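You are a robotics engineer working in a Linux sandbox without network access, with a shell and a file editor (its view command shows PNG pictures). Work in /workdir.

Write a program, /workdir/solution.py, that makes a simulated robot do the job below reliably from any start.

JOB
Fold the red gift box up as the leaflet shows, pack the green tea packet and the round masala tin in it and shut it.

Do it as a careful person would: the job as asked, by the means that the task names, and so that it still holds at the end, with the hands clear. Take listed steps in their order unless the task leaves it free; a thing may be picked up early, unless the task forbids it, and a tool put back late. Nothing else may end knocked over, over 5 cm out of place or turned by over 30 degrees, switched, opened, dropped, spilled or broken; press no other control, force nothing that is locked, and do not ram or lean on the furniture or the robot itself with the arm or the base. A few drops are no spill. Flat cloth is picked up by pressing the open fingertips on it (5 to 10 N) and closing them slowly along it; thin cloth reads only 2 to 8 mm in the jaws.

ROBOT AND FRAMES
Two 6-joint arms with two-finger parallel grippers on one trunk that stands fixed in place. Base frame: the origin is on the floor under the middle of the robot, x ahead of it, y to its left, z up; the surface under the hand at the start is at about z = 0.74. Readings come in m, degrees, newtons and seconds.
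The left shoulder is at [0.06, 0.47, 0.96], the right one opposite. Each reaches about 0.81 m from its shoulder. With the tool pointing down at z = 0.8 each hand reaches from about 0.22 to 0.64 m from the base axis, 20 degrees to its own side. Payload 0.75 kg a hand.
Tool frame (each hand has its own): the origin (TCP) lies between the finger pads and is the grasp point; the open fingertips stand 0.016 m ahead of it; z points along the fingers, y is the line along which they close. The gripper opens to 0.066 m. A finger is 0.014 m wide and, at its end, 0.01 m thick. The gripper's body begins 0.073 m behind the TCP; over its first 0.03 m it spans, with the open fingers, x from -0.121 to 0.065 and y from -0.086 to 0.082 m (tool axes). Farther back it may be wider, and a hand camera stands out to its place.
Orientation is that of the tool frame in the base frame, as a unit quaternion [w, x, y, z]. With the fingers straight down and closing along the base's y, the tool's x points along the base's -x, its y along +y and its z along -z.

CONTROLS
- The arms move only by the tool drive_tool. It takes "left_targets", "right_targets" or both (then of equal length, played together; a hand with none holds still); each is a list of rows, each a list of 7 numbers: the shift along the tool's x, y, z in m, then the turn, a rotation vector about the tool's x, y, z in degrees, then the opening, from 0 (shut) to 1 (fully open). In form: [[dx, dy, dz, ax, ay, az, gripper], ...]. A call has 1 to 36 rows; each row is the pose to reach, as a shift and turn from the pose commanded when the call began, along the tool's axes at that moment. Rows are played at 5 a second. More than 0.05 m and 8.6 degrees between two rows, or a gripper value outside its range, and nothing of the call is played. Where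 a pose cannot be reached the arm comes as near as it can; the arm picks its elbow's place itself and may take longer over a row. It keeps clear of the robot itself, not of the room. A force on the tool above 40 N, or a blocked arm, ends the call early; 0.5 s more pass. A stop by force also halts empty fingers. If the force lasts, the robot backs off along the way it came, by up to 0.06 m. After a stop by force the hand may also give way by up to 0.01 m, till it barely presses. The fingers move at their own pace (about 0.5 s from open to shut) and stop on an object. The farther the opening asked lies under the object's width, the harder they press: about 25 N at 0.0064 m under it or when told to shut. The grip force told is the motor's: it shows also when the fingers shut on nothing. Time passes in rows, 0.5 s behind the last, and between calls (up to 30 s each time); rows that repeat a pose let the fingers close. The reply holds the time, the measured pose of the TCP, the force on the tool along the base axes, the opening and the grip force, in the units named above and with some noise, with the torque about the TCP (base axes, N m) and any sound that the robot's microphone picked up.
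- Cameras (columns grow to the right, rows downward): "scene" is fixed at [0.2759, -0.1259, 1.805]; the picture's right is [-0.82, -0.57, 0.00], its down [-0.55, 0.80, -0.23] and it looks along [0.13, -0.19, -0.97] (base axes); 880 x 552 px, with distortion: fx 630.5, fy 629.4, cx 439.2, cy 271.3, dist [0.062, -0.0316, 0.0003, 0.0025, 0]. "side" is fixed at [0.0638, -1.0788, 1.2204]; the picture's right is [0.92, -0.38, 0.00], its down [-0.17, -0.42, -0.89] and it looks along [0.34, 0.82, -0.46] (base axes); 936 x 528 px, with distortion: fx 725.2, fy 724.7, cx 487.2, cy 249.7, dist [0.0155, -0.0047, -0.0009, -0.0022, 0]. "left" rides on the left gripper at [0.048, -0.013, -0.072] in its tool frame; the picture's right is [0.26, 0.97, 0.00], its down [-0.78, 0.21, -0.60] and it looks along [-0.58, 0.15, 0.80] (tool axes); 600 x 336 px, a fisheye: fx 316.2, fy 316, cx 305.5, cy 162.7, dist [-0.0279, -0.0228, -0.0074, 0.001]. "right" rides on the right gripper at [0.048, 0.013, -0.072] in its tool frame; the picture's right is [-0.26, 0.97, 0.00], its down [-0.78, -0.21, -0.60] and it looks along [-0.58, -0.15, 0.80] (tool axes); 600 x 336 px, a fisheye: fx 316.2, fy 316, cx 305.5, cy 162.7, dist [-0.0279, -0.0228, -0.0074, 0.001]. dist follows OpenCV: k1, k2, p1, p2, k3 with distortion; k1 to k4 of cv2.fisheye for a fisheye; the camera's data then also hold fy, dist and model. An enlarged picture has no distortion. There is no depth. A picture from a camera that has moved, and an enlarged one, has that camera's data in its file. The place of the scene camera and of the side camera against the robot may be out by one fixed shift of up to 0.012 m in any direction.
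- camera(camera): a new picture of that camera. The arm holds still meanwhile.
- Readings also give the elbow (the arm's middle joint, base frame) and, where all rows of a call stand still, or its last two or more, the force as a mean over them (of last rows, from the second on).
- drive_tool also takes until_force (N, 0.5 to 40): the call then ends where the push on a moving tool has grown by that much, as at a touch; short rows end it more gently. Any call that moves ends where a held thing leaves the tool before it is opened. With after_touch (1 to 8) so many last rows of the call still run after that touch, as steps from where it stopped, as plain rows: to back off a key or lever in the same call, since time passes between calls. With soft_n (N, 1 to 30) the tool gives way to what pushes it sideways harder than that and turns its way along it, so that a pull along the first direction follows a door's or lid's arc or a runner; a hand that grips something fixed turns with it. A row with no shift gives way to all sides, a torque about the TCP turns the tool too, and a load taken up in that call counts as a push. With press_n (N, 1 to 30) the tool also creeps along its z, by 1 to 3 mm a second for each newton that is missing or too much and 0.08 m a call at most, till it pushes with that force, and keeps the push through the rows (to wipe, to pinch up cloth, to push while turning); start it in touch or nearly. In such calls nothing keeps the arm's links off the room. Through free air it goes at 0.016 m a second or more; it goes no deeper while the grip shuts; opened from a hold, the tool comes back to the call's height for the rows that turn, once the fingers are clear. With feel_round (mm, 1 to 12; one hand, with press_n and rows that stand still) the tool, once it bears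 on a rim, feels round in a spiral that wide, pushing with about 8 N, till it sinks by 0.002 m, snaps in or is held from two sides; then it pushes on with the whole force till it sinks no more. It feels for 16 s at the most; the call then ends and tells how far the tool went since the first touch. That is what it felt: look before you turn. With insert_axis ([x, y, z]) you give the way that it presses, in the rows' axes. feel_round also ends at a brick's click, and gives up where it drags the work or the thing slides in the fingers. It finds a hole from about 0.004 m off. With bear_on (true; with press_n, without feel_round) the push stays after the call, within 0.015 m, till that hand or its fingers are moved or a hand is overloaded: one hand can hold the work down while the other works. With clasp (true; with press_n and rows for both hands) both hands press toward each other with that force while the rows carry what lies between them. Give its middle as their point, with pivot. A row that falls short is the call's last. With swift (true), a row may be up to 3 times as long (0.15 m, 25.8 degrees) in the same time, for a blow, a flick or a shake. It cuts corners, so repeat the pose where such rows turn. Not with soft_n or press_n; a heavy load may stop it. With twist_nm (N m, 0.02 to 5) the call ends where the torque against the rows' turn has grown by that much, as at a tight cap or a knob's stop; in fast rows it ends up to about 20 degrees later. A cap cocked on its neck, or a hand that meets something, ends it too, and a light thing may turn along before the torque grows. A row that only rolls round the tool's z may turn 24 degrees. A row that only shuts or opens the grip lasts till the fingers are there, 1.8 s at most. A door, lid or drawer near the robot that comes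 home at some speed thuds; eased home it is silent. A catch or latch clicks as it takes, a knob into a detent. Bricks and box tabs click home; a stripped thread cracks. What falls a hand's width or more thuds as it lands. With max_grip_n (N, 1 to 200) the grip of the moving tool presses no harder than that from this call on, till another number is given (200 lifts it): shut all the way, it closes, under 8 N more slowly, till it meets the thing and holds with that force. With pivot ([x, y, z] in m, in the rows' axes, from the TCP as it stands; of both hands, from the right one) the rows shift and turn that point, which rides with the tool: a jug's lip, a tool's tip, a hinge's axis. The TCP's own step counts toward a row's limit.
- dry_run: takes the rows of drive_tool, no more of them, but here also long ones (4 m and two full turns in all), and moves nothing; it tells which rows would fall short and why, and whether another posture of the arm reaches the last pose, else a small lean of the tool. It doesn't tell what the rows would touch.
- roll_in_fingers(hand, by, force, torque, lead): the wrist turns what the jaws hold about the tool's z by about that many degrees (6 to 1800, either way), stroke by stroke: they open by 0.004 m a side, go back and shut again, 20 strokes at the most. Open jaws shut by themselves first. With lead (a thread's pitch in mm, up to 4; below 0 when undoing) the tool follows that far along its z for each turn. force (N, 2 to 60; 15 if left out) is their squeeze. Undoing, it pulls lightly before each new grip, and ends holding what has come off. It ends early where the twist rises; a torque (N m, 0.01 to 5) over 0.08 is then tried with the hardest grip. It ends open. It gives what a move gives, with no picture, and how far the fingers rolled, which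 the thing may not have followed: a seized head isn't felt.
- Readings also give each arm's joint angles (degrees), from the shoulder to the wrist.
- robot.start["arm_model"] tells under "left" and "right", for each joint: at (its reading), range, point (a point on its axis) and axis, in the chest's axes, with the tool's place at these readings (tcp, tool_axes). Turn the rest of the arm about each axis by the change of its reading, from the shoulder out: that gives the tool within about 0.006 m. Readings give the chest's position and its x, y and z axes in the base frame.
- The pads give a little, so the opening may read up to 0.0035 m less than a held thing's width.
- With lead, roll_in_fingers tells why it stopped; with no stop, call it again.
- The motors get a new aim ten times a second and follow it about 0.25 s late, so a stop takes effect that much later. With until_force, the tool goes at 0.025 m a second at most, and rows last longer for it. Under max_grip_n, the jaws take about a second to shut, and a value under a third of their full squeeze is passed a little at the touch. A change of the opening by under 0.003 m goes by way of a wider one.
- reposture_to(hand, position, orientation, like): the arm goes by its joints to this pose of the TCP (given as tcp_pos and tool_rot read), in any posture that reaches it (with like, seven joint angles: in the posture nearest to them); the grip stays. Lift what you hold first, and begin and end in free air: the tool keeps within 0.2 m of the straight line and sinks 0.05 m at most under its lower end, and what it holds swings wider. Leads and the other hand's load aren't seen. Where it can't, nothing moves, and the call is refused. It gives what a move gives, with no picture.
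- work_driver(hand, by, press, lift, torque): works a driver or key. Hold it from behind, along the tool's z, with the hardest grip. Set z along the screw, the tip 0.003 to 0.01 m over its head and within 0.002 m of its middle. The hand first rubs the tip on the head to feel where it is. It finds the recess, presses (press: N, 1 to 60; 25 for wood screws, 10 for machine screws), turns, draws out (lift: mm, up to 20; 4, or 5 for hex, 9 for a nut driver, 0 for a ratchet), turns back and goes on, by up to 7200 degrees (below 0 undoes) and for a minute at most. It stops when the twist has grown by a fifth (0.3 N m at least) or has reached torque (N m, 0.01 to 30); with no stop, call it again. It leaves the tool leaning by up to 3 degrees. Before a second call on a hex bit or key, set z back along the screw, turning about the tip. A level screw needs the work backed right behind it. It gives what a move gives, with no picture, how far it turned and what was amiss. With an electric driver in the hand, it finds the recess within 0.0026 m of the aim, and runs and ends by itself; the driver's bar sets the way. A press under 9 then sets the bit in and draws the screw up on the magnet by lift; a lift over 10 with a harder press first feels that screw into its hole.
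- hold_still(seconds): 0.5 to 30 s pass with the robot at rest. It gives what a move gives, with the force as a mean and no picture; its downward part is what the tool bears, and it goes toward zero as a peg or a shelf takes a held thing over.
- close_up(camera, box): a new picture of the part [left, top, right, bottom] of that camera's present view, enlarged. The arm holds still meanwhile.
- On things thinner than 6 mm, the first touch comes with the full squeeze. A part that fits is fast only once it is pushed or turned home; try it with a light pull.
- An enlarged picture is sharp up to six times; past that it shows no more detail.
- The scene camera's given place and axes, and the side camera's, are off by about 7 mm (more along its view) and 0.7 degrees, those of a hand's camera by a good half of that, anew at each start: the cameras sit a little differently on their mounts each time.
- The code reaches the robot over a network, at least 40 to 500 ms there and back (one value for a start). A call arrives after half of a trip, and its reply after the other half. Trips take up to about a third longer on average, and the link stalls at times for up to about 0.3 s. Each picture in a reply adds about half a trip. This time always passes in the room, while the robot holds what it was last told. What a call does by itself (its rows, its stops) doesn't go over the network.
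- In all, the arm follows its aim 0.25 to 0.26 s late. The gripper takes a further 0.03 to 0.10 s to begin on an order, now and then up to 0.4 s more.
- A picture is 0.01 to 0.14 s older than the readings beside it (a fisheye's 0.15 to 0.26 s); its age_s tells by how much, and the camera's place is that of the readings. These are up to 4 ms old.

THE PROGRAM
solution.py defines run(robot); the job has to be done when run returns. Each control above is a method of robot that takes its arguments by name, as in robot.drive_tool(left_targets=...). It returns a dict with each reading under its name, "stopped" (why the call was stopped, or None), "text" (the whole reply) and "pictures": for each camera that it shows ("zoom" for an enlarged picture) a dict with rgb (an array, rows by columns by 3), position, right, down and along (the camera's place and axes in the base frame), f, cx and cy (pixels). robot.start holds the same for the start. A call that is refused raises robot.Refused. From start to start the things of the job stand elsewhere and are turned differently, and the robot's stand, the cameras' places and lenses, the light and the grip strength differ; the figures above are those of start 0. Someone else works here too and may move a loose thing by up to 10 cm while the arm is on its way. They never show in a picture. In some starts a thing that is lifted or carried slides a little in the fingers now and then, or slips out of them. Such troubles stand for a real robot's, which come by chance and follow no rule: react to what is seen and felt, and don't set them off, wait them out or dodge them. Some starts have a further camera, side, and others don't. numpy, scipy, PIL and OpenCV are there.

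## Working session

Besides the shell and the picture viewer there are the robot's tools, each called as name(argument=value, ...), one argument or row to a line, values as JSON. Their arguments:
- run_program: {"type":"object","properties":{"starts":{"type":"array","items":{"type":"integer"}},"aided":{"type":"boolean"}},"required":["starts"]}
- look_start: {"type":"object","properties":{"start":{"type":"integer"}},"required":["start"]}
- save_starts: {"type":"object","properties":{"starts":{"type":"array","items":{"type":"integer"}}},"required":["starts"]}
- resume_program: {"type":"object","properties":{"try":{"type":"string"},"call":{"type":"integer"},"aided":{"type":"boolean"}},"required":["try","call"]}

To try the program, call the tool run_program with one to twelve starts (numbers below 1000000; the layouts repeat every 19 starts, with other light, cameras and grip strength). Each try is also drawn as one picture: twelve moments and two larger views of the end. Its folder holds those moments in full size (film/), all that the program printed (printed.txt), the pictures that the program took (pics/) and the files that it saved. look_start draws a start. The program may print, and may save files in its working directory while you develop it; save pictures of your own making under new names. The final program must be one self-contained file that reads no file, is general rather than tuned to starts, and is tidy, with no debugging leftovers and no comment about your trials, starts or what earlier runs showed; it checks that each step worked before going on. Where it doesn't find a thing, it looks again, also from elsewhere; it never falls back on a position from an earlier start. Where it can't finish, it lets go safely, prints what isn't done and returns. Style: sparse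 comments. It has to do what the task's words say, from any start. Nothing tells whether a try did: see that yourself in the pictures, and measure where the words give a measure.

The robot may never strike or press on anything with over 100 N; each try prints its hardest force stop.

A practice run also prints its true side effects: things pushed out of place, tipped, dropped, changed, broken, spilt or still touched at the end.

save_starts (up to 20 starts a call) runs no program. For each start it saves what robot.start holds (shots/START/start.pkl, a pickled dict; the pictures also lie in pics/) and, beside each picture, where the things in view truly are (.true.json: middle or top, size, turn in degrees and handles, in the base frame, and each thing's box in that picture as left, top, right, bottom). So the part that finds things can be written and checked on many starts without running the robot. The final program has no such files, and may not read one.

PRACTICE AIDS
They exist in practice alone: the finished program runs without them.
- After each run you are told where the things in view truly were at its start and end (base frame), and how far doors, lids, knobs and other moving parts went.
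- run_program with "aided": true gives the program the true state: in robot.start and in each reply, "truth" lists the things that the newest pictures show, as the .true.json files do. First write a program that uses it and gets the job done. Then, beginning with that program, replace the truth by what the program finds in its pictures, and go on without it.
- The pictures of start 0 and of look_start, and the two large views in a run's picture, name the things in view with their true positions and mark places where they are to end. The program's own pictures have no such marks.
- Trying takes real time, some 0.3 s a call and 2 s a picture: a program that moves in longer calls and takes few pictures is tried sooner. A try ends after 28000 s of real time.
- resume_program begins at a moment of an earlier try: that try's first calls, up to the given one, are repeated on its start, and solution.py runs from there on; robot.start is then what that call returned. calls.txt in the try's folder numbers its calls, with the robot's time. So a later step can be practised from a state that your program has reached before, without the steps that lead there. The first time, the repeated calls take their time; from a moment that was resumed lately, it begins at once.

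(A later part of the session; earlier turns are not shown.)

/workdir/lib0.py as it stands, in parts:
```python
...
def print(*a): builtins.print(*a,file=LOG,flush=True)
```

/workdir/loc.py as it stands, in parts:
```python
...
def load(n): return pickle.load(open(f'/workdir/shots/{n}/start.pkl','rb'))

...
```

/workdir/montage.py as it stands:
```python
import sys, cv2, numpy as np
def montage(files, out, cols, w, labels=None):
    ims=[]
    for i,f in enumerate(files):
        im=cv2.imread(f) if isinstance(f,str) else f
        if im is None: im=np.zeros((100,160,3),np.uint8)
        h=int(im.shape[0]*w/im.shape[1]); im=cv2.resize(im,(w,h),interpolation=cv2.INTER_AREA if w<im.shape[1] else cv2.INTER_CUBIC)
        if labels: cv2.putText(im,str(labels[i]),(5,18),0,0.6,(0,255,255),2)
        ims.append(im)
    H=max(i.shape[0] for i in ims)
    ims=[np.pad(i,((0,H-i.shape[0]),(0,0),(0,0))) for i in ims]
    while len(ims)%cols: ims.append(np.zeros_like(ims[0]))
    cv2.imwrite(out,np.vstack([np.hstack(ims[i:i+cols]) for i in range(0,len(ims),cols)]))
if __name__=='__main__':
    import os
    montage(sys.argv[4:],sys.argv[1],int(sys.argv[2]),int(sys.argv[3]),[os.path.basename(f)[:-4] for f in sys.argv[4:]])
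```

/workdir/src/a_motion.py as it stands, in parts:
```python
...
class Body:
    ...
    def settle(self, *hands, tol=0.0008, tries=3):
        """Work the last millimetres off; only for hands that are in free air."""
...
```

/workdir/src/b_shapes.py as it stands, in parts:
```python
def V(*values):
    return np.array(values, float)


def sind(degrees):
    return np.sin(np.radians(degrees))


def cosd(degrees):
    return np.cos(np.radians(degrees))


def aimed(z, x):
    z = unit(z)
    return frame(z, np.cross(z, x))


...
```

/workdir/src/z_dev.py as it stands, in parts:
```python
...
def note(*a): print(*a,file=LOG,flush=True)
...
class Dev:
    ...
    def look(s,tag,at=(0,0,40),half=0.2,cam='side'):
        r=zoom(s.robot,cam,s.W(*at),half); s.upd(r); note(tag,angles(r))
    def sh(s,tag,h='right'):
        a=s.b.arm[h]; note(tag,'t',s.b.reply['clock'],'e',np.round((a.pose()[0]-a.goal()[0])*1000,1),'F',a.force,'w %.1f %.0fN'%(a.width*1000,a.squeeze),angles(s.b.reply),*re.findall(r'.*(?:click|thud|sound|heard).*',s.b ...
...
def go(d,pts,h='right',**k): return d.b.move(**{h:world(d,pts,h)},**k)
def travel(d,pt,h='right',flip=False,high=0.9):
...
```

```bash
cd /workdir && cat src/z_dev.py && cat e21.py && cat loc.py && cat mk.sh lg.sh
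```

```text
import time, pickle
np.set_printoptions(precision=4,suppress=True,linewidth=200)
LOG=open('log.txt','a')
def note(*a): print(*a,file=LOG,flush=True)
def show(b,h,tag=''):
    a=b.arm[h]; (p,R),(g,G)=a.pose(),a.goal()
    note(tag,h[0],'t',b.reply.get('clock'),'p',p,'e',np.round((p-g)*1000,1),np.round(np.degrees(log(R@G.T)),1),'F',a.force,'w %.1f %.0fN'%(a.width*1000,a.squeeze),*re.findall(r'.*(?:click|thud|sound|heard).*',b.reply['text']))
def angles(r):
    T={t['name'].replace('red gift box','').strip():t for t in r['truth']}
    s=' '.join(''.join(w[0] for w in n.split())+'=%.0f'%t['now'] for n,t in sorted(T.items()) if 'now' in t and abs(t['now'])>2)
    if '' in T: s+=' box %s yaw %s tilt %s'%(T['']['centre'],T['']['yaw'],T['']['tilt'])
    return s
def thing(r,n): return [t for t in r['truth'] if t['name']==n][0]
def boxframe(r):
    t=thing(r,'red gift box'); return np.array(t['centre'])-[0,0,0.001],rot(Z,t['yaw'])
CAMS={}
def zoom(robot,cam,p,half):
    if cam not in CAMS: CAMS[cam]=robot.start['pictures'][cam] if cam in robot.start.get('pictures',{}) else robot.camera(camera=cam)['pictures'][cam]
    c=CAMS[cam]
    d=np.array(p)-c['position']; z=d@c['along']; u=c['cx']+c['f']*(d@c['right'])/z; v=c['cy']+c['f']*(d@c['down'])/z
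    H,W=c['rgb'].shape[:2]; a=min(half*c['f']/z,W/2); b=a*H/W
    u=np.clip(u,a,W-a); v=np.clip(v,b,H-b)
    return robot.close_up(camera=cam,box=[int(u-a),int(v-b),int(u+a),int(v+b)])
class Dev:
    def __init__(s,robot,sync=('right','left')):
        s.robot=robot; s.b=Body(robot); s.r=s.b.arm['right']; s.l=s.b.arm['left']
        s.r.offset=np.radians([-0.1,-0.4,0.2,1.2,-0.7,-2.3]); s.l.offset=np.radians([0.1,1.2,-1.2,-1.9,1.6,-2.0])*s.l.sign; s.r.sync(); s.l.sync()
        s.T={}; s.upd(robot.start)
        for h in sync: s.b.repose(h,s.b.arm[h].aim)
    def upd(s,r=None):
        r=r or s.b.reply
        for t in r['truth']: s.T[t['name'].replace('red gift box','').strip()]=t
        if any(t['name']=='red gift box' for t in r['truth']): s.c,s.B=boxframe(r)
    def ang(s,n): return s.T[n]['now']
    def W(s,x,y,z): return s.c+s.B@np.array([x,y,z])/1000
    def look(s,tag,at=(0,0,40),half=0.2,cam='side'):
        r=zoom(s.robot,cam,s.W(*at),half); s.upd(r); note(tag,angles(r))
    def sh(s,tag,h='right'):
        a=s.b.arm[h]; note(tag,'t',s.b.reply['clock'],'e',np.round((a.pose()[0]-a.goal()[0])*1000,1),'F',a.force,'w %.1f %.0fN'%(a.width*1000,a.squeeze),angles(s.b.reply),*re.findall(r'.*(?:click|thud|sound|heard).*',s.b.reply['text']))
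    def pin(s,p,way,g=0.0,tilt=40,N=14,h='left'):
        way=unit(way); z=way*np.sin(np.radians(tilt))-Z*np.cos(np.radians(tilt)); R=frame(z,np.cross(Z,way)); a=s.b.arm[h]
        p=p+Z*0.007*np.sin(np.radians(tilt))
        s.b.move(**{h:[(p+0.1*Z-0.03*way,R,g,0*Z),(p+0.025*Z,R)]}); f0=a.force[2]
        for k in range(12):
            s.b.move(**{h:[(p+(0.012-0.004*k)*Z,R)]},step=0.005)
            e=(a.pose()[0]-a.goal()[0])[2]
            if a.force[2]>N: break
        s.sh('pin k=%d'%k,h)
    def unpin(s,h='left',back=0.1):
        p,R=s.b.arm[h].goal(); s.b.move(**{h:[(p+0.03*Z,R,None,0*Z)]},step=0.015); s.b.move(**{h:[(p+0.08*Z-back*R[:,2],R)]})

def world(d,pts,h='right',pose=None):
    c,B=pose or (d.c,d.B); fix=V(0.0025,0,0) if h=='right' else 0*X
    out=[]
    for pt in pts:
        p,R,g,N=(*pt,None,None)[:4]
        out.append((c+fix+B@p/1000,B@R,None if g is None else g/1000,None if N is None else (-N*Z if np.isscalar(N) else B@N)))
    return out
def go(d,pts,h='right',**k): return d.b.move(**{h:world(d,pts,h)},**k)
def travel(d,pt,h='right',flip=False,high=0.9):
    a=d.b.arm[h]; p,R,g,_=world(d,[pt],h)[0]; p0,R0=a.goal(); g=a.grip if g is None else g
    def raised(p,R,f):
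        for z in np.arange(max(high,p[2]),p[2]-.011,-.01):
            t=V(p[0],p[1],max(z,p[2])); q,room=a.ik(t,R,f)
            if room>0.03 or z<p[2]+.001: return t,q
        raise Trouble('no way up %s'%p)
    f0=a.aim[4]<0; a.bias*=.3
    t0,q0=raised(p0,R0,f0); t1,q1=raised(p,R,flip)
    rows=a.plan([(t0,R0,None,0*Z)],.04,7)
    if f0!=flip:
        d.b.play({h:rows}); d.b.repose(h,q1); rows=[]
    else:
        ts=np.linspace(0,1,60); L=[a.fk(q0+(q1-q0)*t) for t in ts]
        n=int(np.ceil(59*max(max(np.linalg.norm(u[0]-v[0])/.04,np.degrees(np.linalg.norm(log(u[1].T@v[1])))/7) for u,v in zip(L,L[1:]))))
        rows+=[(q0+(q1-q0)*t,g,0*Z) for t in np.arange(1,n+1)/n]
        d.b.play({h:rows},200)
    d.b.move(**{h:[(p,R,g,0*Z)]},limit=200)
def p1(d,o,u,xdir,L,phi0,phi1,N=24,P=8,h='right',high=0.84,hold=0,most=46):
    b=d.b; a=b.arm[h]; ax=np.cross(u,Z); R0=aimed(-Z,xdir); R0=frame(-Z,u*np.sign(R0[:,1]@u))
    dd=min(9,(66-L*cosd(phi0))/2+1)
    def at(lam,w,N,g=None,up=0):
        S=rot(ax,lam)
        return (o-u*(dd+10)+S@u*(w/2+10)+up*Z,S@R0,w if g is None else g,N)
    flat=phi0<4; pose=d.c,d.B
    lam=-2.3 if flat else 2
    travel(d,at(lam,66,0,up=45),h,high=high); go(d,[at(lam,66,0,up=8)],h,step=.02); b.settle(h); d.sh('settled %s'%np.degrees(a.bias).round(2),h)
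    go(d,[at(lam,66,0,up=2),at(lam,66,N/3,up=1),at(lam,66,N,up=1),at(lam,66,N,up=1)],h,step=0.004); out=[]
    T=lambda: np.dot(b.reply[h+'_wrist_torque'],d.B@ax)
    if flat:
        out.append('%.2f'%T())
        while lam<1 and T()>0.55:
            lam+=0.25; go(d,[at(lam,66,N,up=1)],h); out.append('%.2f'%T())
        gap=66-L-dd; dd-=gap-1
        w=66-gap+1
    else: w=L*cosd(phi0)+dd
    go(d,[at(lam,w,N,w-9,up=1)]*5,h,limit=P); d.sh('closed %s'%out,h)
    dd=a.width*1000+.5-L*cosd(phi0) if not flat else dd
    E=lambda f: np.array([dd+10+L*cosd(f),L*sind(f)-1])
    s=E(phi0)@[-sind(lam),cosd(lam)]; rows=[]
    for f in np.linspace(phi0,phi1,int((phi1-phi0)/5)+2)[1:]:
        e=E(f); n=np.linalg.norm(e); lam=np.degrees(np.arctan2(e[1],e[0])-np.arcsin(s/n)); w=np.sqrt(n*n-s*s)-10
        rows.append(at(lam,w,N*.7,max(w-10,0)))
        if lam>most: break
    go(d,rows,h); d.sh('lean %.0f w %.0f'%(lam,w),h)
    if hold: b.take(d.robot.hold_still(seconds=hold)); d.sh('held',h)
    go(d,[at(lam,w,5),at(lam,(w+66)/2,5),at(lam,66,5),at(lam,66,0,up=5),at(lam,66,0,up=10)],h,limit=200)
    p,R=a.goal(); b.move(**{h:[(p-0.04*R[:,2],R)]},step=0.02); d.sh('away',h); d.upd()
def front(x,r,phi,g,N=0,sg=1,lam=None,off=0):
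    t=V(0,-cosd(phi),sind(phi)); z=-t if lam is None else -V(0,-cosd(lam),sind(lam))
    return (V(x,-56,1)+r*t+off*np.cross(X,z),aimed(z,sg*X),g,N)
def slide(d,c1,yaw1,pt,h='right',lift=1.5):
    y0=np.degrees(np.arctan2(d.B[1,0],d.B[0,0])); c0=d.c; c1=V(*c1,c0[2]); n=int(max(abs(yaw1-y0)/5,np.linalg.norm(c1-c0)/.015))+2
    d.b.move(**{h:[world(d,[pt],h,(c0+(c1-c0)*t+lift*Z/1000,rot(Z,y0+(yaw1-y0)*t)))[0] for t in np.linspace(0,1,n)]})
    d.c,d.B=c1,rot(Z,yaw1)

def pin(d,p,way,tilt=40,N=12,g=66,h='left'):
    way=unit(way); z=way*sind(tilt)-Z*cosd(tilt); R=aimed(z,-Z); p=V(*p)+Z*7*sind(tilt)
    travel(d,(p-40*z+10*Z,R,g,0),h,high=.88); go(d,[(p+8*Z,R)],h); d.b.settle(h,tol=.0015)
    go(d,[(p,R,g,0),(p,R,g,N/2),(p,R,g,N),(p,R,g,N)],h,step=.004); d.sh('pinned',h); d.upd()
def unpin(d,h='left'):
    p,R=d.b.arm[h].goal(); d.b.move(**{h:[(p,R,None,0*Z),(p+0.015*Z,R),(p+0.04*Z-0.08*R[:,2],R)]})
def earpose(s,end,eps,zc,az,tilt,phi,r=42,back=0):
    t=V(0,end*cosd(phi),sind(phi)); m=V(0,-end*sind(phi),cosd(phi)); e=cosd(eps)*X*s+sind(eps)*m; n=sind(eps)*X*s-cosd(eps)*m
    z=-V(s*sind(tilt)*cosd(az),sind(tilt)*sind(az),cosd(tilt)); R=aimed(z,-Z)
    C=np.array([[x,y,0] for x in(-7,7) for y in (-10,10)])@R.T
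    return (V(83.3*s,56*end,1)+r*e+zc*t+n*(1-(C@n).min())-back*z,R,0,0)
def ear(d,s,end,flip=True,top=145,first=True):
    az,tilt=(-15,54) if end>0 else (0,52)
    P=lambda eps,zc,phi=80,back=0: earpose(s,end,eps,zc,az,tilt,phi,back=back)
    travel(d,P(-16,25,75,45),flip=flip,high=.9 if first else .7); d.b.settle('right',tol=.002); go(d,[P(-16,25,75)],step=.02); d.sh('behind')
    for e,z in ((20,25),(55,22),(90,20),(120,17),(top,15)):
        go(d,[P(e-17,z),P(e,z)],step=.008); d.sh(e)
    d.look('bent',(60,0,30),.2,cam='scene')
    d.b.take(d.robot.hold_still(seconds=6)); d.sh('held')
    go(d,[P(e,z) for e,z in ((125,17),(105,19),(85,20),(60,22))]+[P(60,22,back=70)],step=.015); d.sh('free')
def run(robot):
    d=Dev(robot,('right',)); b=d.b; a=d.r
    d.look('0',(0,0,60),.3,cam='scene')
    n='right inner wall'
    for phi1 in (32,50):
        p1(d,V(148.7,0,2),X,Y,56.6,d.ang(n)+d.ang('right wall top'),phi1,N=24 if d.ang(n)<4 else 14,high=.7,hold=8,most=24)
        d.look('lifted',(120,0,40),.2)
import pickle,sys
exec(open('/workdir/src/a_motion.py').read())
exec(open('/workdir/src/b_shapes.py').read())
np.set_printoptions(precision=3,suppress=True,linewidth=200)
def load(n): return pickle.load(open(f'/workdir/shots/{n}/start.pkl','rb'))

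def feas(a,P,R,C,yaw,flip=False):
    """P (n,3) mm->m box frame, R (n,3,3); C (m,3), yaw (m) deg -> room deg (m), q"""
    B=about(2,np.radians(yaw)); p=C[:,None]+np.einsum('mij,nj->mni',B,P); M=B[:,None]@R[None]
    q,room=a.ik(p,M,flip); jump=np.abs(np.diff(q,axis=1)).max((1,2))
    return np.degrees(np.minimum(np.minimum(room.min(1),0.9-jump),np.abs(q[...,4]).min(1)-0.15)),q

PARTS=['tip','tip','fing','fing','rail','cam','bulk','wrist']
def clear(p,R,g,ang,skip=()):
    B=gripper(g); out=[]
    for n,(S,t) in unfold(ang).items():
        d=gap_to(B,(DOTS[n]@S.T+t-p)@R).min(1)-1
        if n in skip: d[:2]=99
        out.append((d.min(),PARTS[d.argmin()],n))
    z=(corners(B)@R.T+p)[16:,2]; out.append((z.min(),PARTS[2+z.argmin()//8],'board'))
    return sorted(out,key=lambda o:o[0])
def fmt(o,k=3): return ' '.join('%s/%s %.0f'%(b,str(c).replace("'",""),a) for a,b,c in o[:k])
cat src/[a-y]_*.py src/z_dev.py $1 > solution.py
R=$(ls -d runs/* | tail -1); date; cut -c1-${1:-170} $R/log.txt; tail -n 8 $R/printed.txt
```

```bash
cd /workdir && ls runs | tail -5; ls runs/030_start16 runs/030_start16/pics | head -40; ls v | head -50; cat runs/030_start16/log.txt | cut -c1-200; cat e19.py e20.py e14.py e15.py e16.py
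```

```text
026_start8
027_start16
028_start16
029_start16
030_start16
runs/030_start16:
calls.txt
film
film.png
log.txt
pics
printed.txt
solution.py

runs/030_start16/pics:
175_zoom.json
175_zoom.png
177_scene.json
177_scene.png
178_zoom.json
178_zoom.png
197_side.json
197_side.png
198_zoom.json
198_zoom.png
213_zoom.json
213_zoom.png
a.png
b.png
m.png
0 rbe=84 rfe=87 box [0.365, -0.14, 0.747] yaw -102.0 tilt 0
settled [ 0.06  0.   -0.05  0.01 -0.08 -0.22] t 228.4 e [ 0.2 -0.7 -0.6] F [-3.9 -2.5  0.9] w 66.3 0N rbe=84 rfe=87 box [0.365, -0.14, 0.747] yaw -102.0 tilt 0
closed ['1.12', '1.05', '1.10', '0.74', '0.27'] t 235.7 e [0.7 0.8 0.6] F [ 0.7  2.6 12.5] w 59.4 6N rbe=84 rfe=87 box [0.365, -0.14, 0.747] yaw -102.0 tilt 0
lean 24 w 58 t 237.8 e [ 0.5 -2.  -0.7] F [-6.8 -9.8 24.3] w 57.5 5N rbe=84 rfe=87 riw=17 rwt=12 box [0.365, -0.14, 0.747] yaw -102.0 tilt 0
held t 246.4 e [ 1.8 -1.7 -0.8] F [-5.2 -9.2 23.6] w 57.4 9N rbe=84 rfe=87 riw=19 rwt=9 box [0.366, -0.139, 0.747] yaw -102.0 tilt 0
away t 249.2 e [-0.4  0.8  0.3] F [ 0.3 -0.9 -3.5] w 66.1 0N rbe=84 rfe=87 riw=5 box [0.366, -0.139, 0.747] yaw -102.0 tilt 0
lifted rbe=84 rfe=87 riw=5 box [0.366, -0.139, 0.747] yaw -102.0 tilt 0
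settled [ 0.13  0.09 -0.14 -0.21 -0.02  0.23] t 256.2 e [ 0.5 -0.4  0.4] F [-4.1 -2.5  2. ] w 66.1 0N rbe=84 rfe=87 riw=5 box [0.366, -0.139, 0.747] yaw -102.0 tilt 0
closed [] t 259.6 e [ 1.6 -0.1 -0. ] F [-0.5 -2.7 16.3] w 63.8 9N rbe=84 rfe=87 riw=6 box [0.366, -0.139, 0.747] yaw -102.0 tilt 0
lean 24 w 62 t 262.0 e [ 1.7 -2.2  0.2] F [-4.2 -6.7 15.6] w 61.9 7N rbe=85 rfe=87 riw=24 rwt=11 box [0.366, -0.139, 0.747] yaw -102.0 tilt 0
held t 270.7 e [ 2.4 -1.8  0.3] F [-2.6 -7.  14.2] w 61.5 6N rbe=85 rfe=87 riw=25 rwt=10 box [0.366, -0.139, 0.747] yaw -102.0 tilt 0
away t 273.5 e [-0.3  1.   0.7] F [-0.7  0.2 -3.7] w 66.1 0N rbe=84 rfe=87 riw=9 box [0.366, -0.139, 0.747] yaw -102.0 tilt 0
lifted rbe=84 rfe=87 riw=9 box [0.366, -0.139, 0.747] yaw -102.0 tilt 0
def run(robot):
    d=Dev(robot,('right',)); b=d.b; a=d.r
    d.look('0',(0,0,60),.3)
    ear(d,1,1); note(np.degrees(a.q)); ear(d,1,-1,first=False); note(np.degrees(a.q))
    travel(d,(V(180,-10,100),aimed(-Z,Y),66,0)); d.look('end',(50,0,40),.2)
def run(robot):
    d=Dev(robot,('right',)); b=d.b; a=d.r
    d.look('0',(0,0,60),.3,cam='scene')
    def P(eps,zc=30,phi=82,back=0):
        t=V(0,-cosd(phi),sind(phi)); m=V(0,sind(phi),cosd(phi)); e=cosd(eps)*X+sind(eps)*m; n=sind(eps)*X-cosd(eps)*m
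        R=aimed(-Z,Y); C=np.array([[x,y,0] for x in(-7,7) for y in (-10,10)])@R.T
        return (V(83.3,-56,1)+38*e+zc*t+n*(1-(C@n).min())+back*Z,R,0,0)
    travel(d,P(-18,back=50)); b.settle('right',tol=.002); go(d,[P(-18)],step=.02); d.sh('behind')
    for e,z in ((20,30),(55,29),(90,28),(120,28),(150,28)):
        go(d,[P(e-17,z),P(e,z)],step=.008); d.sh(e)
    b.take(robot.hold_still(seconds=6)); d.sh('held')
    go(d,[P(e) for e in (130,110,90,70)]+[P(70,back=50)],step=.015); d.sh('free')
    d.look('ears',(50,0,40),.2)
    n='right inner wall'
    for phi1 in (28,60):
        p1(d,V(148.7,0,2),X,Y,56.6,d.ang(n)+d.ang('right wall top'),phi1,N=24 if d.ang(n)<2 else 14,high=.7)
    d.look('lifted',(120,0,40),.2)
def run(robot):
    d=Dev(robot); b=d.b; a=d.r; n='front wall'
    d.look('0')
    for phi1 in (48,78):
        p1(d,V(40,-56,2),-Y,X,57.5,d.ang(n),phi1,N=24 if d.ang(n)<4 else 14)
    e0=d.ang(n); d.look('up',(40,-60,20),.15)
    def ent(g,back):
        p,R,_,_=front(40,57.5,e0,g,lam=62); return (p+(20-back)*R[:,2]+(g/2-6)*np.cross(X,R[:,2]),R,g,0)
    travel(d,ent(44,60),high=.84); go(d,[ent(44,0)],step=.012); d.sh('entry')
    p0=ent(44,0)[0]; p1_,R,_,_=front(40,38,62,0)
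    go(d,[(p0+(p1_-p0)*t,R,44*(1-t),1) for t in (.15,.3,.5,.7,.85,1,1,1)]); d.sh('shut')
    go(d,[front(40,38,90,0,1)],turn=5); d.sh('90')
    slide(d,(.335,-.15),-105,front(40,38,90,0)); d.sh('slid')
    go(d,[front(40,38,f,0,2) for f in range(90,137,5)]+[front(40,38,136,0,2)]*2); d.sh('136')
    b.take(robot.hold_still(seconds=5))
    go(d,[front(40,38,f,0,1) for f in range(130,84,-5)]+[front(40,38,84,g,0) for g in (10,25,40,40)]+[front(40,80,84,40,0)]); d.sh('free'); d.look('end')
def run(robot):
    d=Dev(robot); b=d.b; a=d.r; n='front wall'
    e0=d.ang(n)
    def ent(g,back,off):
        p,R,_,_=front(40,46,e0,g,lam=62); return (p+(11-back)*R[:,2]+off*np.cross(X,R[:,2]),R,g,0)
    travel(d,ent(36,45,6),high=.84); go(d,[ent(36,0,6)],step=.012); d.sh('entry')
    go(d,[ent(24,0,0),ent(12,0,0),ent(0,0,0),ent(0,0,0),ent(0,0,0)]); d.sh('shut')
    go(d,[front(40,35,62,0,2)],step=.004); d.sh('62')
    go(d,[front(40,35,f,0,1) for f in (70,80,90)],turn=5); d.sh('90')
    slide(d,(.335,-.15),-105,front(40,35,90,0)); d.sh('slid')
    go(d,[front(40,35,f,0,2) for f in range(90,137,5)]+[front(40,35,136,0,2)]*2); d.sh('136')
    b.take(robot.hold_still(seconds=5))
    go(d,[front(40,35,f,0,1) for f in range(130,84,-5)]+[front(40,35,84,g,0) for g in (10,25,40,40)]+[front(40,80,84,40,0)]); d.sh('free'); d.look('end')
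def run(robot):
    d=Dev(robot); b=d.b; a=d.r; n='right back ear'
    d.look('0')
    for phi1 in (30,70,70):
        p1(d,V(83.3,79,2),X,-Y,52,d.ang(n),phi1,N=24 if d.ang(n)<4 else 14,high=.88)
        if d.ang(n)>26: break
    d.look('ear',(100,80,20),.15); e0=d.ang(n)
    H=V(83.3,56,1); gam=30
    def hold(phi,eps,g,back=0,N=0):
        t=V(0,cosd(phi),sind(phi)); m=V(0,-sind(phi),cosd(phi)); e=cosd(eps)*X+sind(eps)*m
        z=-(cosd(gam)*e+sind(gam)*t)
        return (H+33*t+28*e-back*z,aimed(z,-t),g,N)
    def ent(g,back,off):
        R=hold(0,56,0)[1]; return (H+40*Y+40*V(cosd(e0),0,sind(e0))+(14-back)*R[:,2]+off*V(-sind(56),0,cosd(56)),R,g,0)
    travel(d,ent(34,40,6),flip=True,high=.9); d.sh('hover'); note(np.degrees(a.q)); go(d,[ent(34,0,6)],step=.012); d.sh('entry'); d.look('entry',(100,80,20),.15)
    go(d,[ent(24,0,1),ent(12,0,0),ent(0,0,0),ent(0,0,0),ent(0,0,0)]); d.sh('shut')
    go(d,[hold(0,56,0,N=2),hold(0,56,0,N=2)],step=.004); d.sh('56')
    go(d,[hold(0,56,6),hold(0,56,6),hold(0,56,0),hold(0,56,0),hold(0,56,0)]); d.sh('56')
    for ph,ep in ((15,52),(30,45),(60,25),(80,5),(95,-5),(115,-12),(134,-18)):
        go(d,[hold(ph,ep,0,N=1)],turn=5); d.sh('%d %d'%(ph,ep))
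        if ph in (60,134): d.look('',(50,50,60),.3)
    b.take(robot.hold_still(seconds=5))
    go(d,[hold(115,-12,0),hold(95,-5,0),hold(80,0,0),hold(80,0,20),hold(80,0,36),hold(80,0,36,back=50)]); d.sh('free'); d.look('end',(50,50,60),.3)
```

View /workdir/start0/pics/000_scene.png

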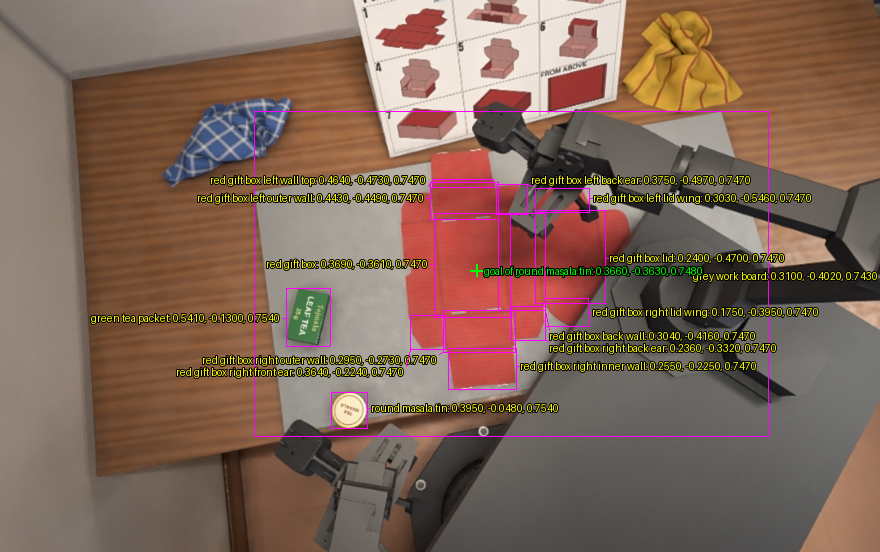

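View /workdir/runs/030_start16/pics/213_zoom.png

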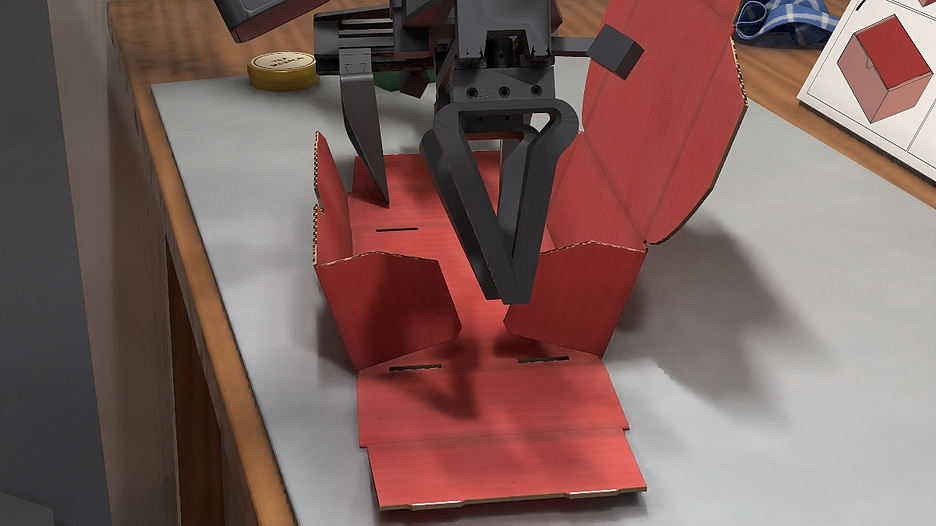

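```bash
cd /workdir && tail -50 runs/030_start16/calls.txt | cut -c1-140; cat runs/030_start16/printed.txt | tail; cat shots/16/pics/*scene.true.json | python3 -c "
import json,sys
d=json.load(sys.stdin)
print(type(d))
for t in (d if isinstance(d,list) else d.get('things',d)): print(json.dumps(t)[:420])
"
```

```text
122 197.4 s close_up
123 198.5 s reposture_to
124 198.7 s camera
125 198.9 s close_up
126 200.8 s drive_tool
127 202.1 s drive_tool
128 203.4 s drive_tool
129 205.1 s drive_tool
130 206.6 s drive_tool
131 208.1 s drive_tool
132 209.4 s drive_tool
133 210.8 s drive_tool
134 217.5 s hold_still
135 220.2 s drive_tool
136 220.4 s camera
137 220.7 s close_up
138 221.7 s reposture_to
139 221.9 s camera
140 222.2 s close_up
141 223.8 s drive_tool
142 224.7 s drive_tool
143 225.8 s drive_tool
144 226.7 s drive_tool
145 227.6 s drive_tool
146 228.4 s drive_tool
147 230.2 s drive_tool
148 231.1 s drive_tool
149 231.9 s drive_tool
150 232.9 s drive_tool
151 233.9 s drive_tool
152 235.7 s drive_tool
153 237.8 s drive_tool
154 246.4 s hold_still
155 248.1 s drive_tool
156 249.2 s drive_tool
157 249.4 s camera
158 249.7 s close_up
159 251.5 s drive_tool
160 252.4 s drive_tool
161 253.5 s drive_tool
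162 254.4 s drive_tool
163 255.3 s drive_tool
164 256.2 s drive_tool
165 257.9 s drive_tool
166 259.6 s drive_tool
167 262.0 s drive_tool
168 270.7 s hold_still
169 272.4 s drive_tool
170 273.5 s drive_tool
171 273.7 s close_up
<class 'dict'>
{"name": "red gift box", "centre": [0.384, -0.132, 0.747], "size": [0.171, 0.112, 0.002], "yaw": -90.0, "tilt": 0, "foot_top_z": [0.746, 0.748], "box": [490, 270, 605, 357]}
{"name": "green tea packet", "centre": [0.448, 0.246, 0.754], "size": [0.085, 0.052, 0.017], "yaw": 20.0, "tilt": 0, "foot_top_z": [0.746, 0.763], "box": [301, 208, 340, 265]}
{"name": "red gift box inside", "top": [0.388, -0.132, 0.748], "size": [0.132, 0.086], "yaw": -90.0}
{"name": "round masala tin", "centre": [0.346, 0.259, 0.754], "size": [0.056, 0.056, 0.017], "yaw": 31.0, "tilt": 0, "foot_top_z": [0.746, 0.763], "box": [278, 278, 316, 315]}
{"name": "red gift box front wall", "centre": [0.299, -0.132, 0.747], "moves": "turns", "axis": [0.0, 1.0, 0.0], "pivot": [0.328, -0.132, 0.747], "now": 0.0, "shut_open": [90.0, 0.0], "box": [486, 339, 602, 395]}
{"name": "red gift box right front ear", "centre": [0.301, -0.24, 0.747], "handles": [[0.305, -0.259, 0.747]], "moves": "turns", "axis": [-1.0, 0.0, 0.0], "pivot": [0.299, -0.215, 0.747], "now": -0.0, "shut_open": [90.0, 0.0], "box": [597, 358, 636, 396]}
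{"name": "red gift box left front ear", "centre": [0.301, -0.024, 0.747], "handles": [[0.304, -0.005, 0.747]], "moves": "turns", "axis": [1.0, 0.0, 0.0], "pivot": [0.298, -0.049, 0.747], "now": -0.0, "shut_open": [90.0, 0.0], "box": [455, 336, 492, 376]}
{"name": "red gift box left inner wall", "centre": [0.384, 0.045, 0.747], "handles": [[0.384, 0.066, 0.747]], "moves": "turns", "axis": [1.0, 0.0, 0.0], "pivot": [0.384, 0.017, 0.747], "now": -0.0, "shut_open": [90.0, 0.0], "box": [414, 262, 460, 332]}
{"name": "red gift box right outer wall", "centre": [0.384, -0.247, 0.747], "moves": "turns", "axis": [-1.0, 0.0, 0.0], "pivot": [0.384, -0.218, 0.747], "now": 0.0, "shut_open": [90.0, 0.0], "box": [602, 328, 643, 364]}
{"name": "red gift box left outer wall", "centre": [0.384, -0.017, 0.747], "moves": "turns", "axis": [1.0, 0.0, 0.0], "pivot": [0.384, -0.046, 0.747], "now": 0.0, "shut_open": [90.0, 0.0], "box": [452, 263, 500, 339]}
{"name": "grey work board", "centre": [0.457, -0.132, 0.743], "size": [0.84, 0.42, 0.006], "yaw": -90.0, "tilt": 0, "foot_top_z": [0.74, 0.746], "box": [266, 116, 831, 445]}
{"name": "red gift box back wall", "centre": [0.469, -0.132, 0.747], "moves": "turns", "axis": [0.0, -1.0, 0.0], "pivot": [0.44, -0.132, 0.747], "now": -0.0, "shut_open": [90.0, 0.0], "box": [501, 235, 597, 280]}
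{"name": "red gift box left wall top", "centre": [0.384, 0.014, 0.747], "moves": "turns", "axis": [1.0, 0.0, 0.0], "pivot": [0.384, 0.012, 0.747], "now": -0.0, "shut_open": [90.0, 0.0], "box": [450, 265, 463, 332]}
{"name": "red gift box right wall top", "centre": [0.384, -0.278, 0.747], "moves": "turns", "axis": [-1.0, 0.0, 0.0], "pivot": [0.384, -0.276, 0.747], "now": -0.0, "shut_open": [90.0, 0.0], "box": [641, 340, 646, 362]}
{"name": "red gift box right back ear", "centre": [0.467, -0.24, 0.747], "handles": [[0.464, -0.259, 0.747]], "moves": "turns", "axis": [-1.0, 0.0, 0.0], "pivot": [0.47, -0.215, 0.747], "now": 0.0, "shut_open": [90.0, 0.0]}
{"name": "red gift box left back ear", "centre": [0.467, -0.024, 0.747], "handles": [[0.463, -0.005, 0.747]], "moves": "turns", "axis": [1.0, 0.0, 0.0], "pivot": [0.469, -0.049, 0.747], "now": 0.0, "shut_open": [90.0, 0.0], "box": [469, 235, 506, 269]}
```

```bash
cd /workdir && cat > e22.py <<'EOF'
def rollpose(s,o,bend,g,h=8,y=-12,bx=None):
    e=lambda a: V(cosd(a),sind(a)); psi=o+bend
    c=V(86,1)+57.9*e(o)+4.8*e(o+bend/2); n=e(psi-90)
    if psi<=90: q=c+56.6*e(psi)+n+V(10,-h)
    elif psi<=180: q=c+(56.6-h)*e(psi)+n+V(10,0)
    else: q=c+(46.6-h)*e(psi)+n
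    if bx is not None: g=bx-q[0]
    return (V(s*(q[0]+g/2),y,q[1]),aimed(-Z,Y),g,0)
def run(robot):
    d=Dev(robot,('right',)); b=d.b; a=d.r
    d.look('0',(0,0,60),.3,cam='scene')
    P=lambda o,bend,g=64,**k: rollpose(1,o,bend,g,h=7,**k)
    p,R,g,_=P(0,9); p[2]=3
    travel(d,(p+V(10,0,40),R,g,0),high=.8); go(d,[(p+V(10,0,8),R,g,0)]); b.settle('right'); go(d,[(p+V(8,0,0),R,g,0),(p,R,g,0)],step=.003); d.sh('at edge')
    go(d,[(p+V(-3,0,0),R,g,0),(p+V(-5,0,4),R,g,0),P(10,28),P(18,33)],step=.004); d.sh('18 33'); d.look('',(120,0,40),.2)
    go(d,[P(30,38),P(45,45)],step=.008); d.sh('45 45')
    go(d,[P(55,52),P(65,62),P(75,75)],step=.008); d.sh('75 75'); d.look('',(80,0,60),.2)
    go(d,[P(82,85),P(86,94)],step=.008); d.sh('86 94')
    go(d,[P(88,107,bx=101),P(90,120,bx=93),P(90,135,bx=88)],step=.005); d.sh('90 135'); d.look('',(80,0,40),.2)
    go(d,[P(90,150,bx=87),P(90,165,bx=87),P(90,180,bx=87)],step=.005); d.sh('90 180')
    p,R,g,_=P(90,180,bx=87)
    go(d,[(p,R,0,0)]*4); d.sh('shut'); note(b.reply['text']); d.look('',(80,0,40),.2)
    go(d,[(p,R,20,0),(p,R,30,0),(p+80*Z,R,30,0)],step=.015); d.sh('free'); d.look('end',(60,0,40),.2)
EOF
sh mk.sh e22.py
```

```text
(no output)
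```

resume_program(
  try="030_start16",
  call=171,
  aided=true,
)

```text
start 16: the program ran to its end; ended at 305 s after 24 calls; force stops 2, the hardest at 48 N; side effects: none; picture: runs/031_start16/film.png
truly, at the start (base frame, m): red gift box middle [0.384, -0.132, 0.747], turned -90.0 degrees; green tea packet middle [0.448, 0.246, 0.754], turned 20.0 degrees; red gift box inside top [0.388, -0.132, 0.748], turned -90.0 degrees; round masala tin middle [0.346, 0.259, 0.754], turned 31.0 degrees; red gift box front wall middle [0.299, -0.132, 0.747], turned to 0.0 degrees (shut 90.0, open 0.0); red gift box right front ear middle [0.301, -0.24, 0.747], turned to -0.0 degrees (shut 90.0, open 0.0); red gift box left front ear middle [0.301, -0.024, 0.747], turned to -0.0 degrees (shut 90.0, open 0.0); red gift box left inner wall middle [0.384, 0.045, 0.747], turned to -0.0 degrees (shut 90.0, open 0.0); red gift box right outer wall middle [0.384, -0.247, 0.747], turned to 0.0 degrees (shut 90.0, open 0.0); red gift box left outer wall middle [0.384, -0.017, 0.747], turned to 0.0 degrees (shut 90.0, open 0.0); grey work board middle [0.457, -0.132, 0.743], turned -90.0 degrees; red gift box back wall middle [0.469, -0.132, 0.747], turned to -0.0 degrees (shut 90.0, open 0.0); red gift box left wall top middle [0.384, 0.014, 0.747], turned to -0.0 degrees (shut 90.0, open 0.0); red gift box right wall top middle [0.384, -0.278, 0.747], turned to -0.0 degrees (shut 90.0, open 0.0); red gift box right back ear middle [0.467, -0.24, 0.747], turned to 0.0 degrees (shut 90.0, open 0.0); red gift box left back ear middle [0.467, -0.024, 0.747], turned to 0.0 degrees (shut 90.0, open 0.0)
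truly, at the end (base frame, m): red gift box middle [0.374, -0.123, 0.747], turned -103.0 degrees; green tea packet middle [0.448, 0.246, 0.754], turned 19.0 degrees; red gift box inside top [0.377, -0.124, 0.748], turned -103.0 degrees; round masala tin middle [0.346, 0.259, 0.754], turned 31.0 degrees; red gift box left outer wall middle [0.4, -0.011, 0.747], turned to -0.0 degrees (shut 90.0, open 0.0); red gift box left wall top middle [0.407, 0.019, 0.747], turned to 0.5 degrees (shut 90.0, open 0.0); red gift box right inner wall middle [0.35, -0.223, 0.827], turned to 43.8 degrees (shut 90.0, open 0.0); red gift box left front ear middle [0.335, -0.003, 0.773], turned to -1.3 degrees (shut 90.0, open 0.0); red gift box left inner wall middle [0.415, 0.049, 0.747], turned to 0.0 degrees (shut 90.0, open 0.0); red gift box left back ear middle [0.464, -0.033, 0.772], turned to 0.2 degrees (shut 90.0, open 0.0); red gift box right wall top middle [0.347, -0.236, 0.799], turned to 15.1 degrees (shut 90.0, open 0.0); red gift box right front ear middle [0.313, -0.195, 0.781], turned to 87.2 degrees (shut 90.0, open 0.0); red gift box right outer wall middle [0.35, -0.221, 0.772], turned to 59.4 degrees (shut 90.0, open 0.0); red gift box right back ear middle [0.397, -0.217, 0.782], turned to 83.9 degrees (shut 90.0, open 0.0); red gift box right lid wing middle [0.451, -0.243, 0.852], turned to 0.8 degrees (shut 90.0, open 0.0); red gift box front wall middle [0.31, -0.108, 0.774], turned to 70.3 degrees (shut 90.0, open 0.0)
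truly, parts that move: red gift box front wall turns from 90 (shut) to 0 (open) degrees: 0 at the start, 0 to 73.2 on the way, 70.3 at the end; red gift box right front ear turns from 90 (shut) to 0 (open) degrees: -0 at the start, -0 to 134 on the way, 87.2 at the end; red gift box left front ear turns from 90 (shut) to 0 (open) degrees: -0 at the start, -1.5 to -0 on the way, -1.3 at the end; red gift box left inner wall turns from 90 (shut) to 0 (open) degrees: -0 at the start, -0 to -0 on the way, 0 at the end; red gift box right outer wall turns from 90 (shut) to 0 (open) degrees: 0 at the start, -0.2 to 105 on the way, 59.4 at the end; red gift box left outer wall turns from 90 (shut) to 0 (open) degrees: 0 at the start, 0 to 1 on the way, -0 at the end; red gift box back wall turns from 90 (shut) to 0 (open) degrees: -0 at the start, -0 to 70 on the way, 68.8 at the end; red gift box left wall top turns from 90 (shut) to 0 (open) degrees: -0 at the start, -0 to 0.6 on the way, 0.5 at the end
```

```bash
cd /workdir && sh lg.sh 220; R=$(ls -d runs/* | tail -1); python3 montage.py v/m.png 3 620 $(ls $R/pics/*zoom.png | tail -6)
```

```text
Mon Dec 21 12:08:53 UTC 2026
0 rbe=84 rfe=87 riw=9 box [0.367, -0.137, 0.747] yaw -102.0 tilt 0
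at edge t 283.5 e [-1.3 -1.3 -0.7] F [-4.2 -4.1  2.2] w 65.8 0N bw=69 fw=72 riw=9 box [0.367, -0.138, 0.747] yaw -102.0 tilt 0
18 33 t 287.8 e [-0.9 -0.9 -1.3] F [-1.  -1.9 -4.6] w 65.8 0N bw=69 fw=72 riw=26 row=14 rwt=12 box [0.368, -0.138, 0.749] yaw -102.0 tilt 1
 bw=69 fw=72 riw=26 row=14 rwt=12 box [0.368, -0.138, 0.749] yaw -102.0 tilt 1
45 45 t 291.0 e [-0.6  0.5 -0.3] F [-4.2 -4.7 -0.2] w 65.9 0N rbe=84 rfe=87 riw=26 row=51 rwt=12 box [0.368, -0.138, 0.747] yaw -102.0 tilt 0
75 75 t 293.9 e [0.6 1.3 0.2] F [-4.3 -3.9  1.7] w 65.9 0N rbe=104 rfe=106 riw=27 row=95 rwt=13 box [0.368, -0.138, 0.747] yaw -102.0 tilt 0
 rbe=105 rfe=107 riw=27 row=96 rwt=13 box [0.368, -0.138, 0.747] yaw -102.0 tilt 0
86 94 t 296.0 e [0.4 0.2 0.5] F [-3.8 -5.   2.7] w 66.0 0N fw=72 rbe=122 rfe=124 riw=44 row=102 rwt=34 box [0.368, -0.138, 0.747] yaw -102.0 tilt 0
90 135 t 298.3 e [ 4.7 10.  18.8] F [-6.4 -4.8 29.6] w 34.3 0N bw=70 fw=72 rbe=125 rfe=128 riw=73 row=103 rwt=23 box [0.368, -0.138, 0.747] yaw -102.0 tilt 0
 bw=70 fw=72 rbe=125 rfe=129 riw=73 row=104 rwt=22 box [0.368, -0.138, 0.747] yaw -102.0 tilt 0
  HALT stopped in row 3 (right hand): the force on the tool passed its limit at 48 N (the readings are from after the stop); the commanded pose is now the measured one []
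90 180 t 299.9 e [0. 0. 0.] F [-1.7 -1.2  2.2] w 46.3 0N bw=69 fw=71 rbe=120 rfe=123 riw=68 row=102 rwt=25 box [0.368, -0.138, 0.747] yaw -102.0 tilt 0
  HALT stopped in row 4 (right hand): the force on the tool passed its limit at 47 N (the readings are from after the stop); the commanded pose is now the measured one []
shut t 301.2 e [0. 0. 0.] F [ 0.1 -1.3  1. ] w 31.1 16N bw=69 fw=73 rbe=128 rfe=134 riw=77 row=105 rwt=18 box [0.369, -0.141, 0.747] yaw -101.0 tilt 0
clock: 301.2
left_tcp_pos: [0.3975, -0.0171, 0.7713]
left_tool_rot: [0.223, 0.71, 0.611, -0.269]
left_ft_force: [-3.1, 3.0, 0.3]
left_mean force: [0.46, -0.7, -0.36]
left_wrist_torque: [0.02, -0.06, 0.05]
left_grip_width: 0.0658
left_grip_force: 0.1
left_joint angles: [44.9, 50.5, 0.0, 77.0, 55.4, 40.5, -93.5]
left_elbow: [0.252, 0.2794, 1.1064]
right_tcp_pos: [0.3511, -0.2003, 0.8124]
right_tool_rot: [-0.016, 0.993, -0.114, 0.021]
right_ft_force: [0.1, -1.3, 1.0]
right_mean force: [-7.16, -2.95, 43.17]
right_wrist_torque: [0.25, 0.01, -0.02]
right_grip_width: 0.0311
right_grip_force: 16.0
right_joint angles: [43.2, 21.8, 0.0, 111.2, -1.0, 44.0, -123.0]
right_elbow: [0.1801, -0.3562, 1.2164]
right joints allow a turn about the tool's z of: [290.0, -50.0]
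chest position: [-0.0001, 0.0, 0.9601]
chest axes: [[1.0, 0.0, 0.0001], [0.0, 1.0, 0.0], [-0.0001, 0.0, 1.0]]
stops so far: 2, the hardest at 48 N
stopped in row 4 (right hand): the force on the tool passed its limit at 47 N (the readings are from after the stop); the commanded pose is now the measured one
 bw=69 fw=73 rbe=127 rfe=134 riw=78 row=105 rwt=17 box [0.369, -0.141, 0.747] yaw -101.0 tilt 0
free t 304.5 e [3.5 3.6 8.3] F [-1.9 -0.1 -3.9] w 29.9 0N fw=70 rbe=84 rfe=87 riw=44 row=60 rwt=15 box [0.374, -0.123, 0.747] yaw -103.0 tilt 0
end fw=70 rbe=84 rfe=87 riw=44 row=59 rwt=15 box [0.374, -0.123, 0.747] yaw -103.0 tilt 0
```

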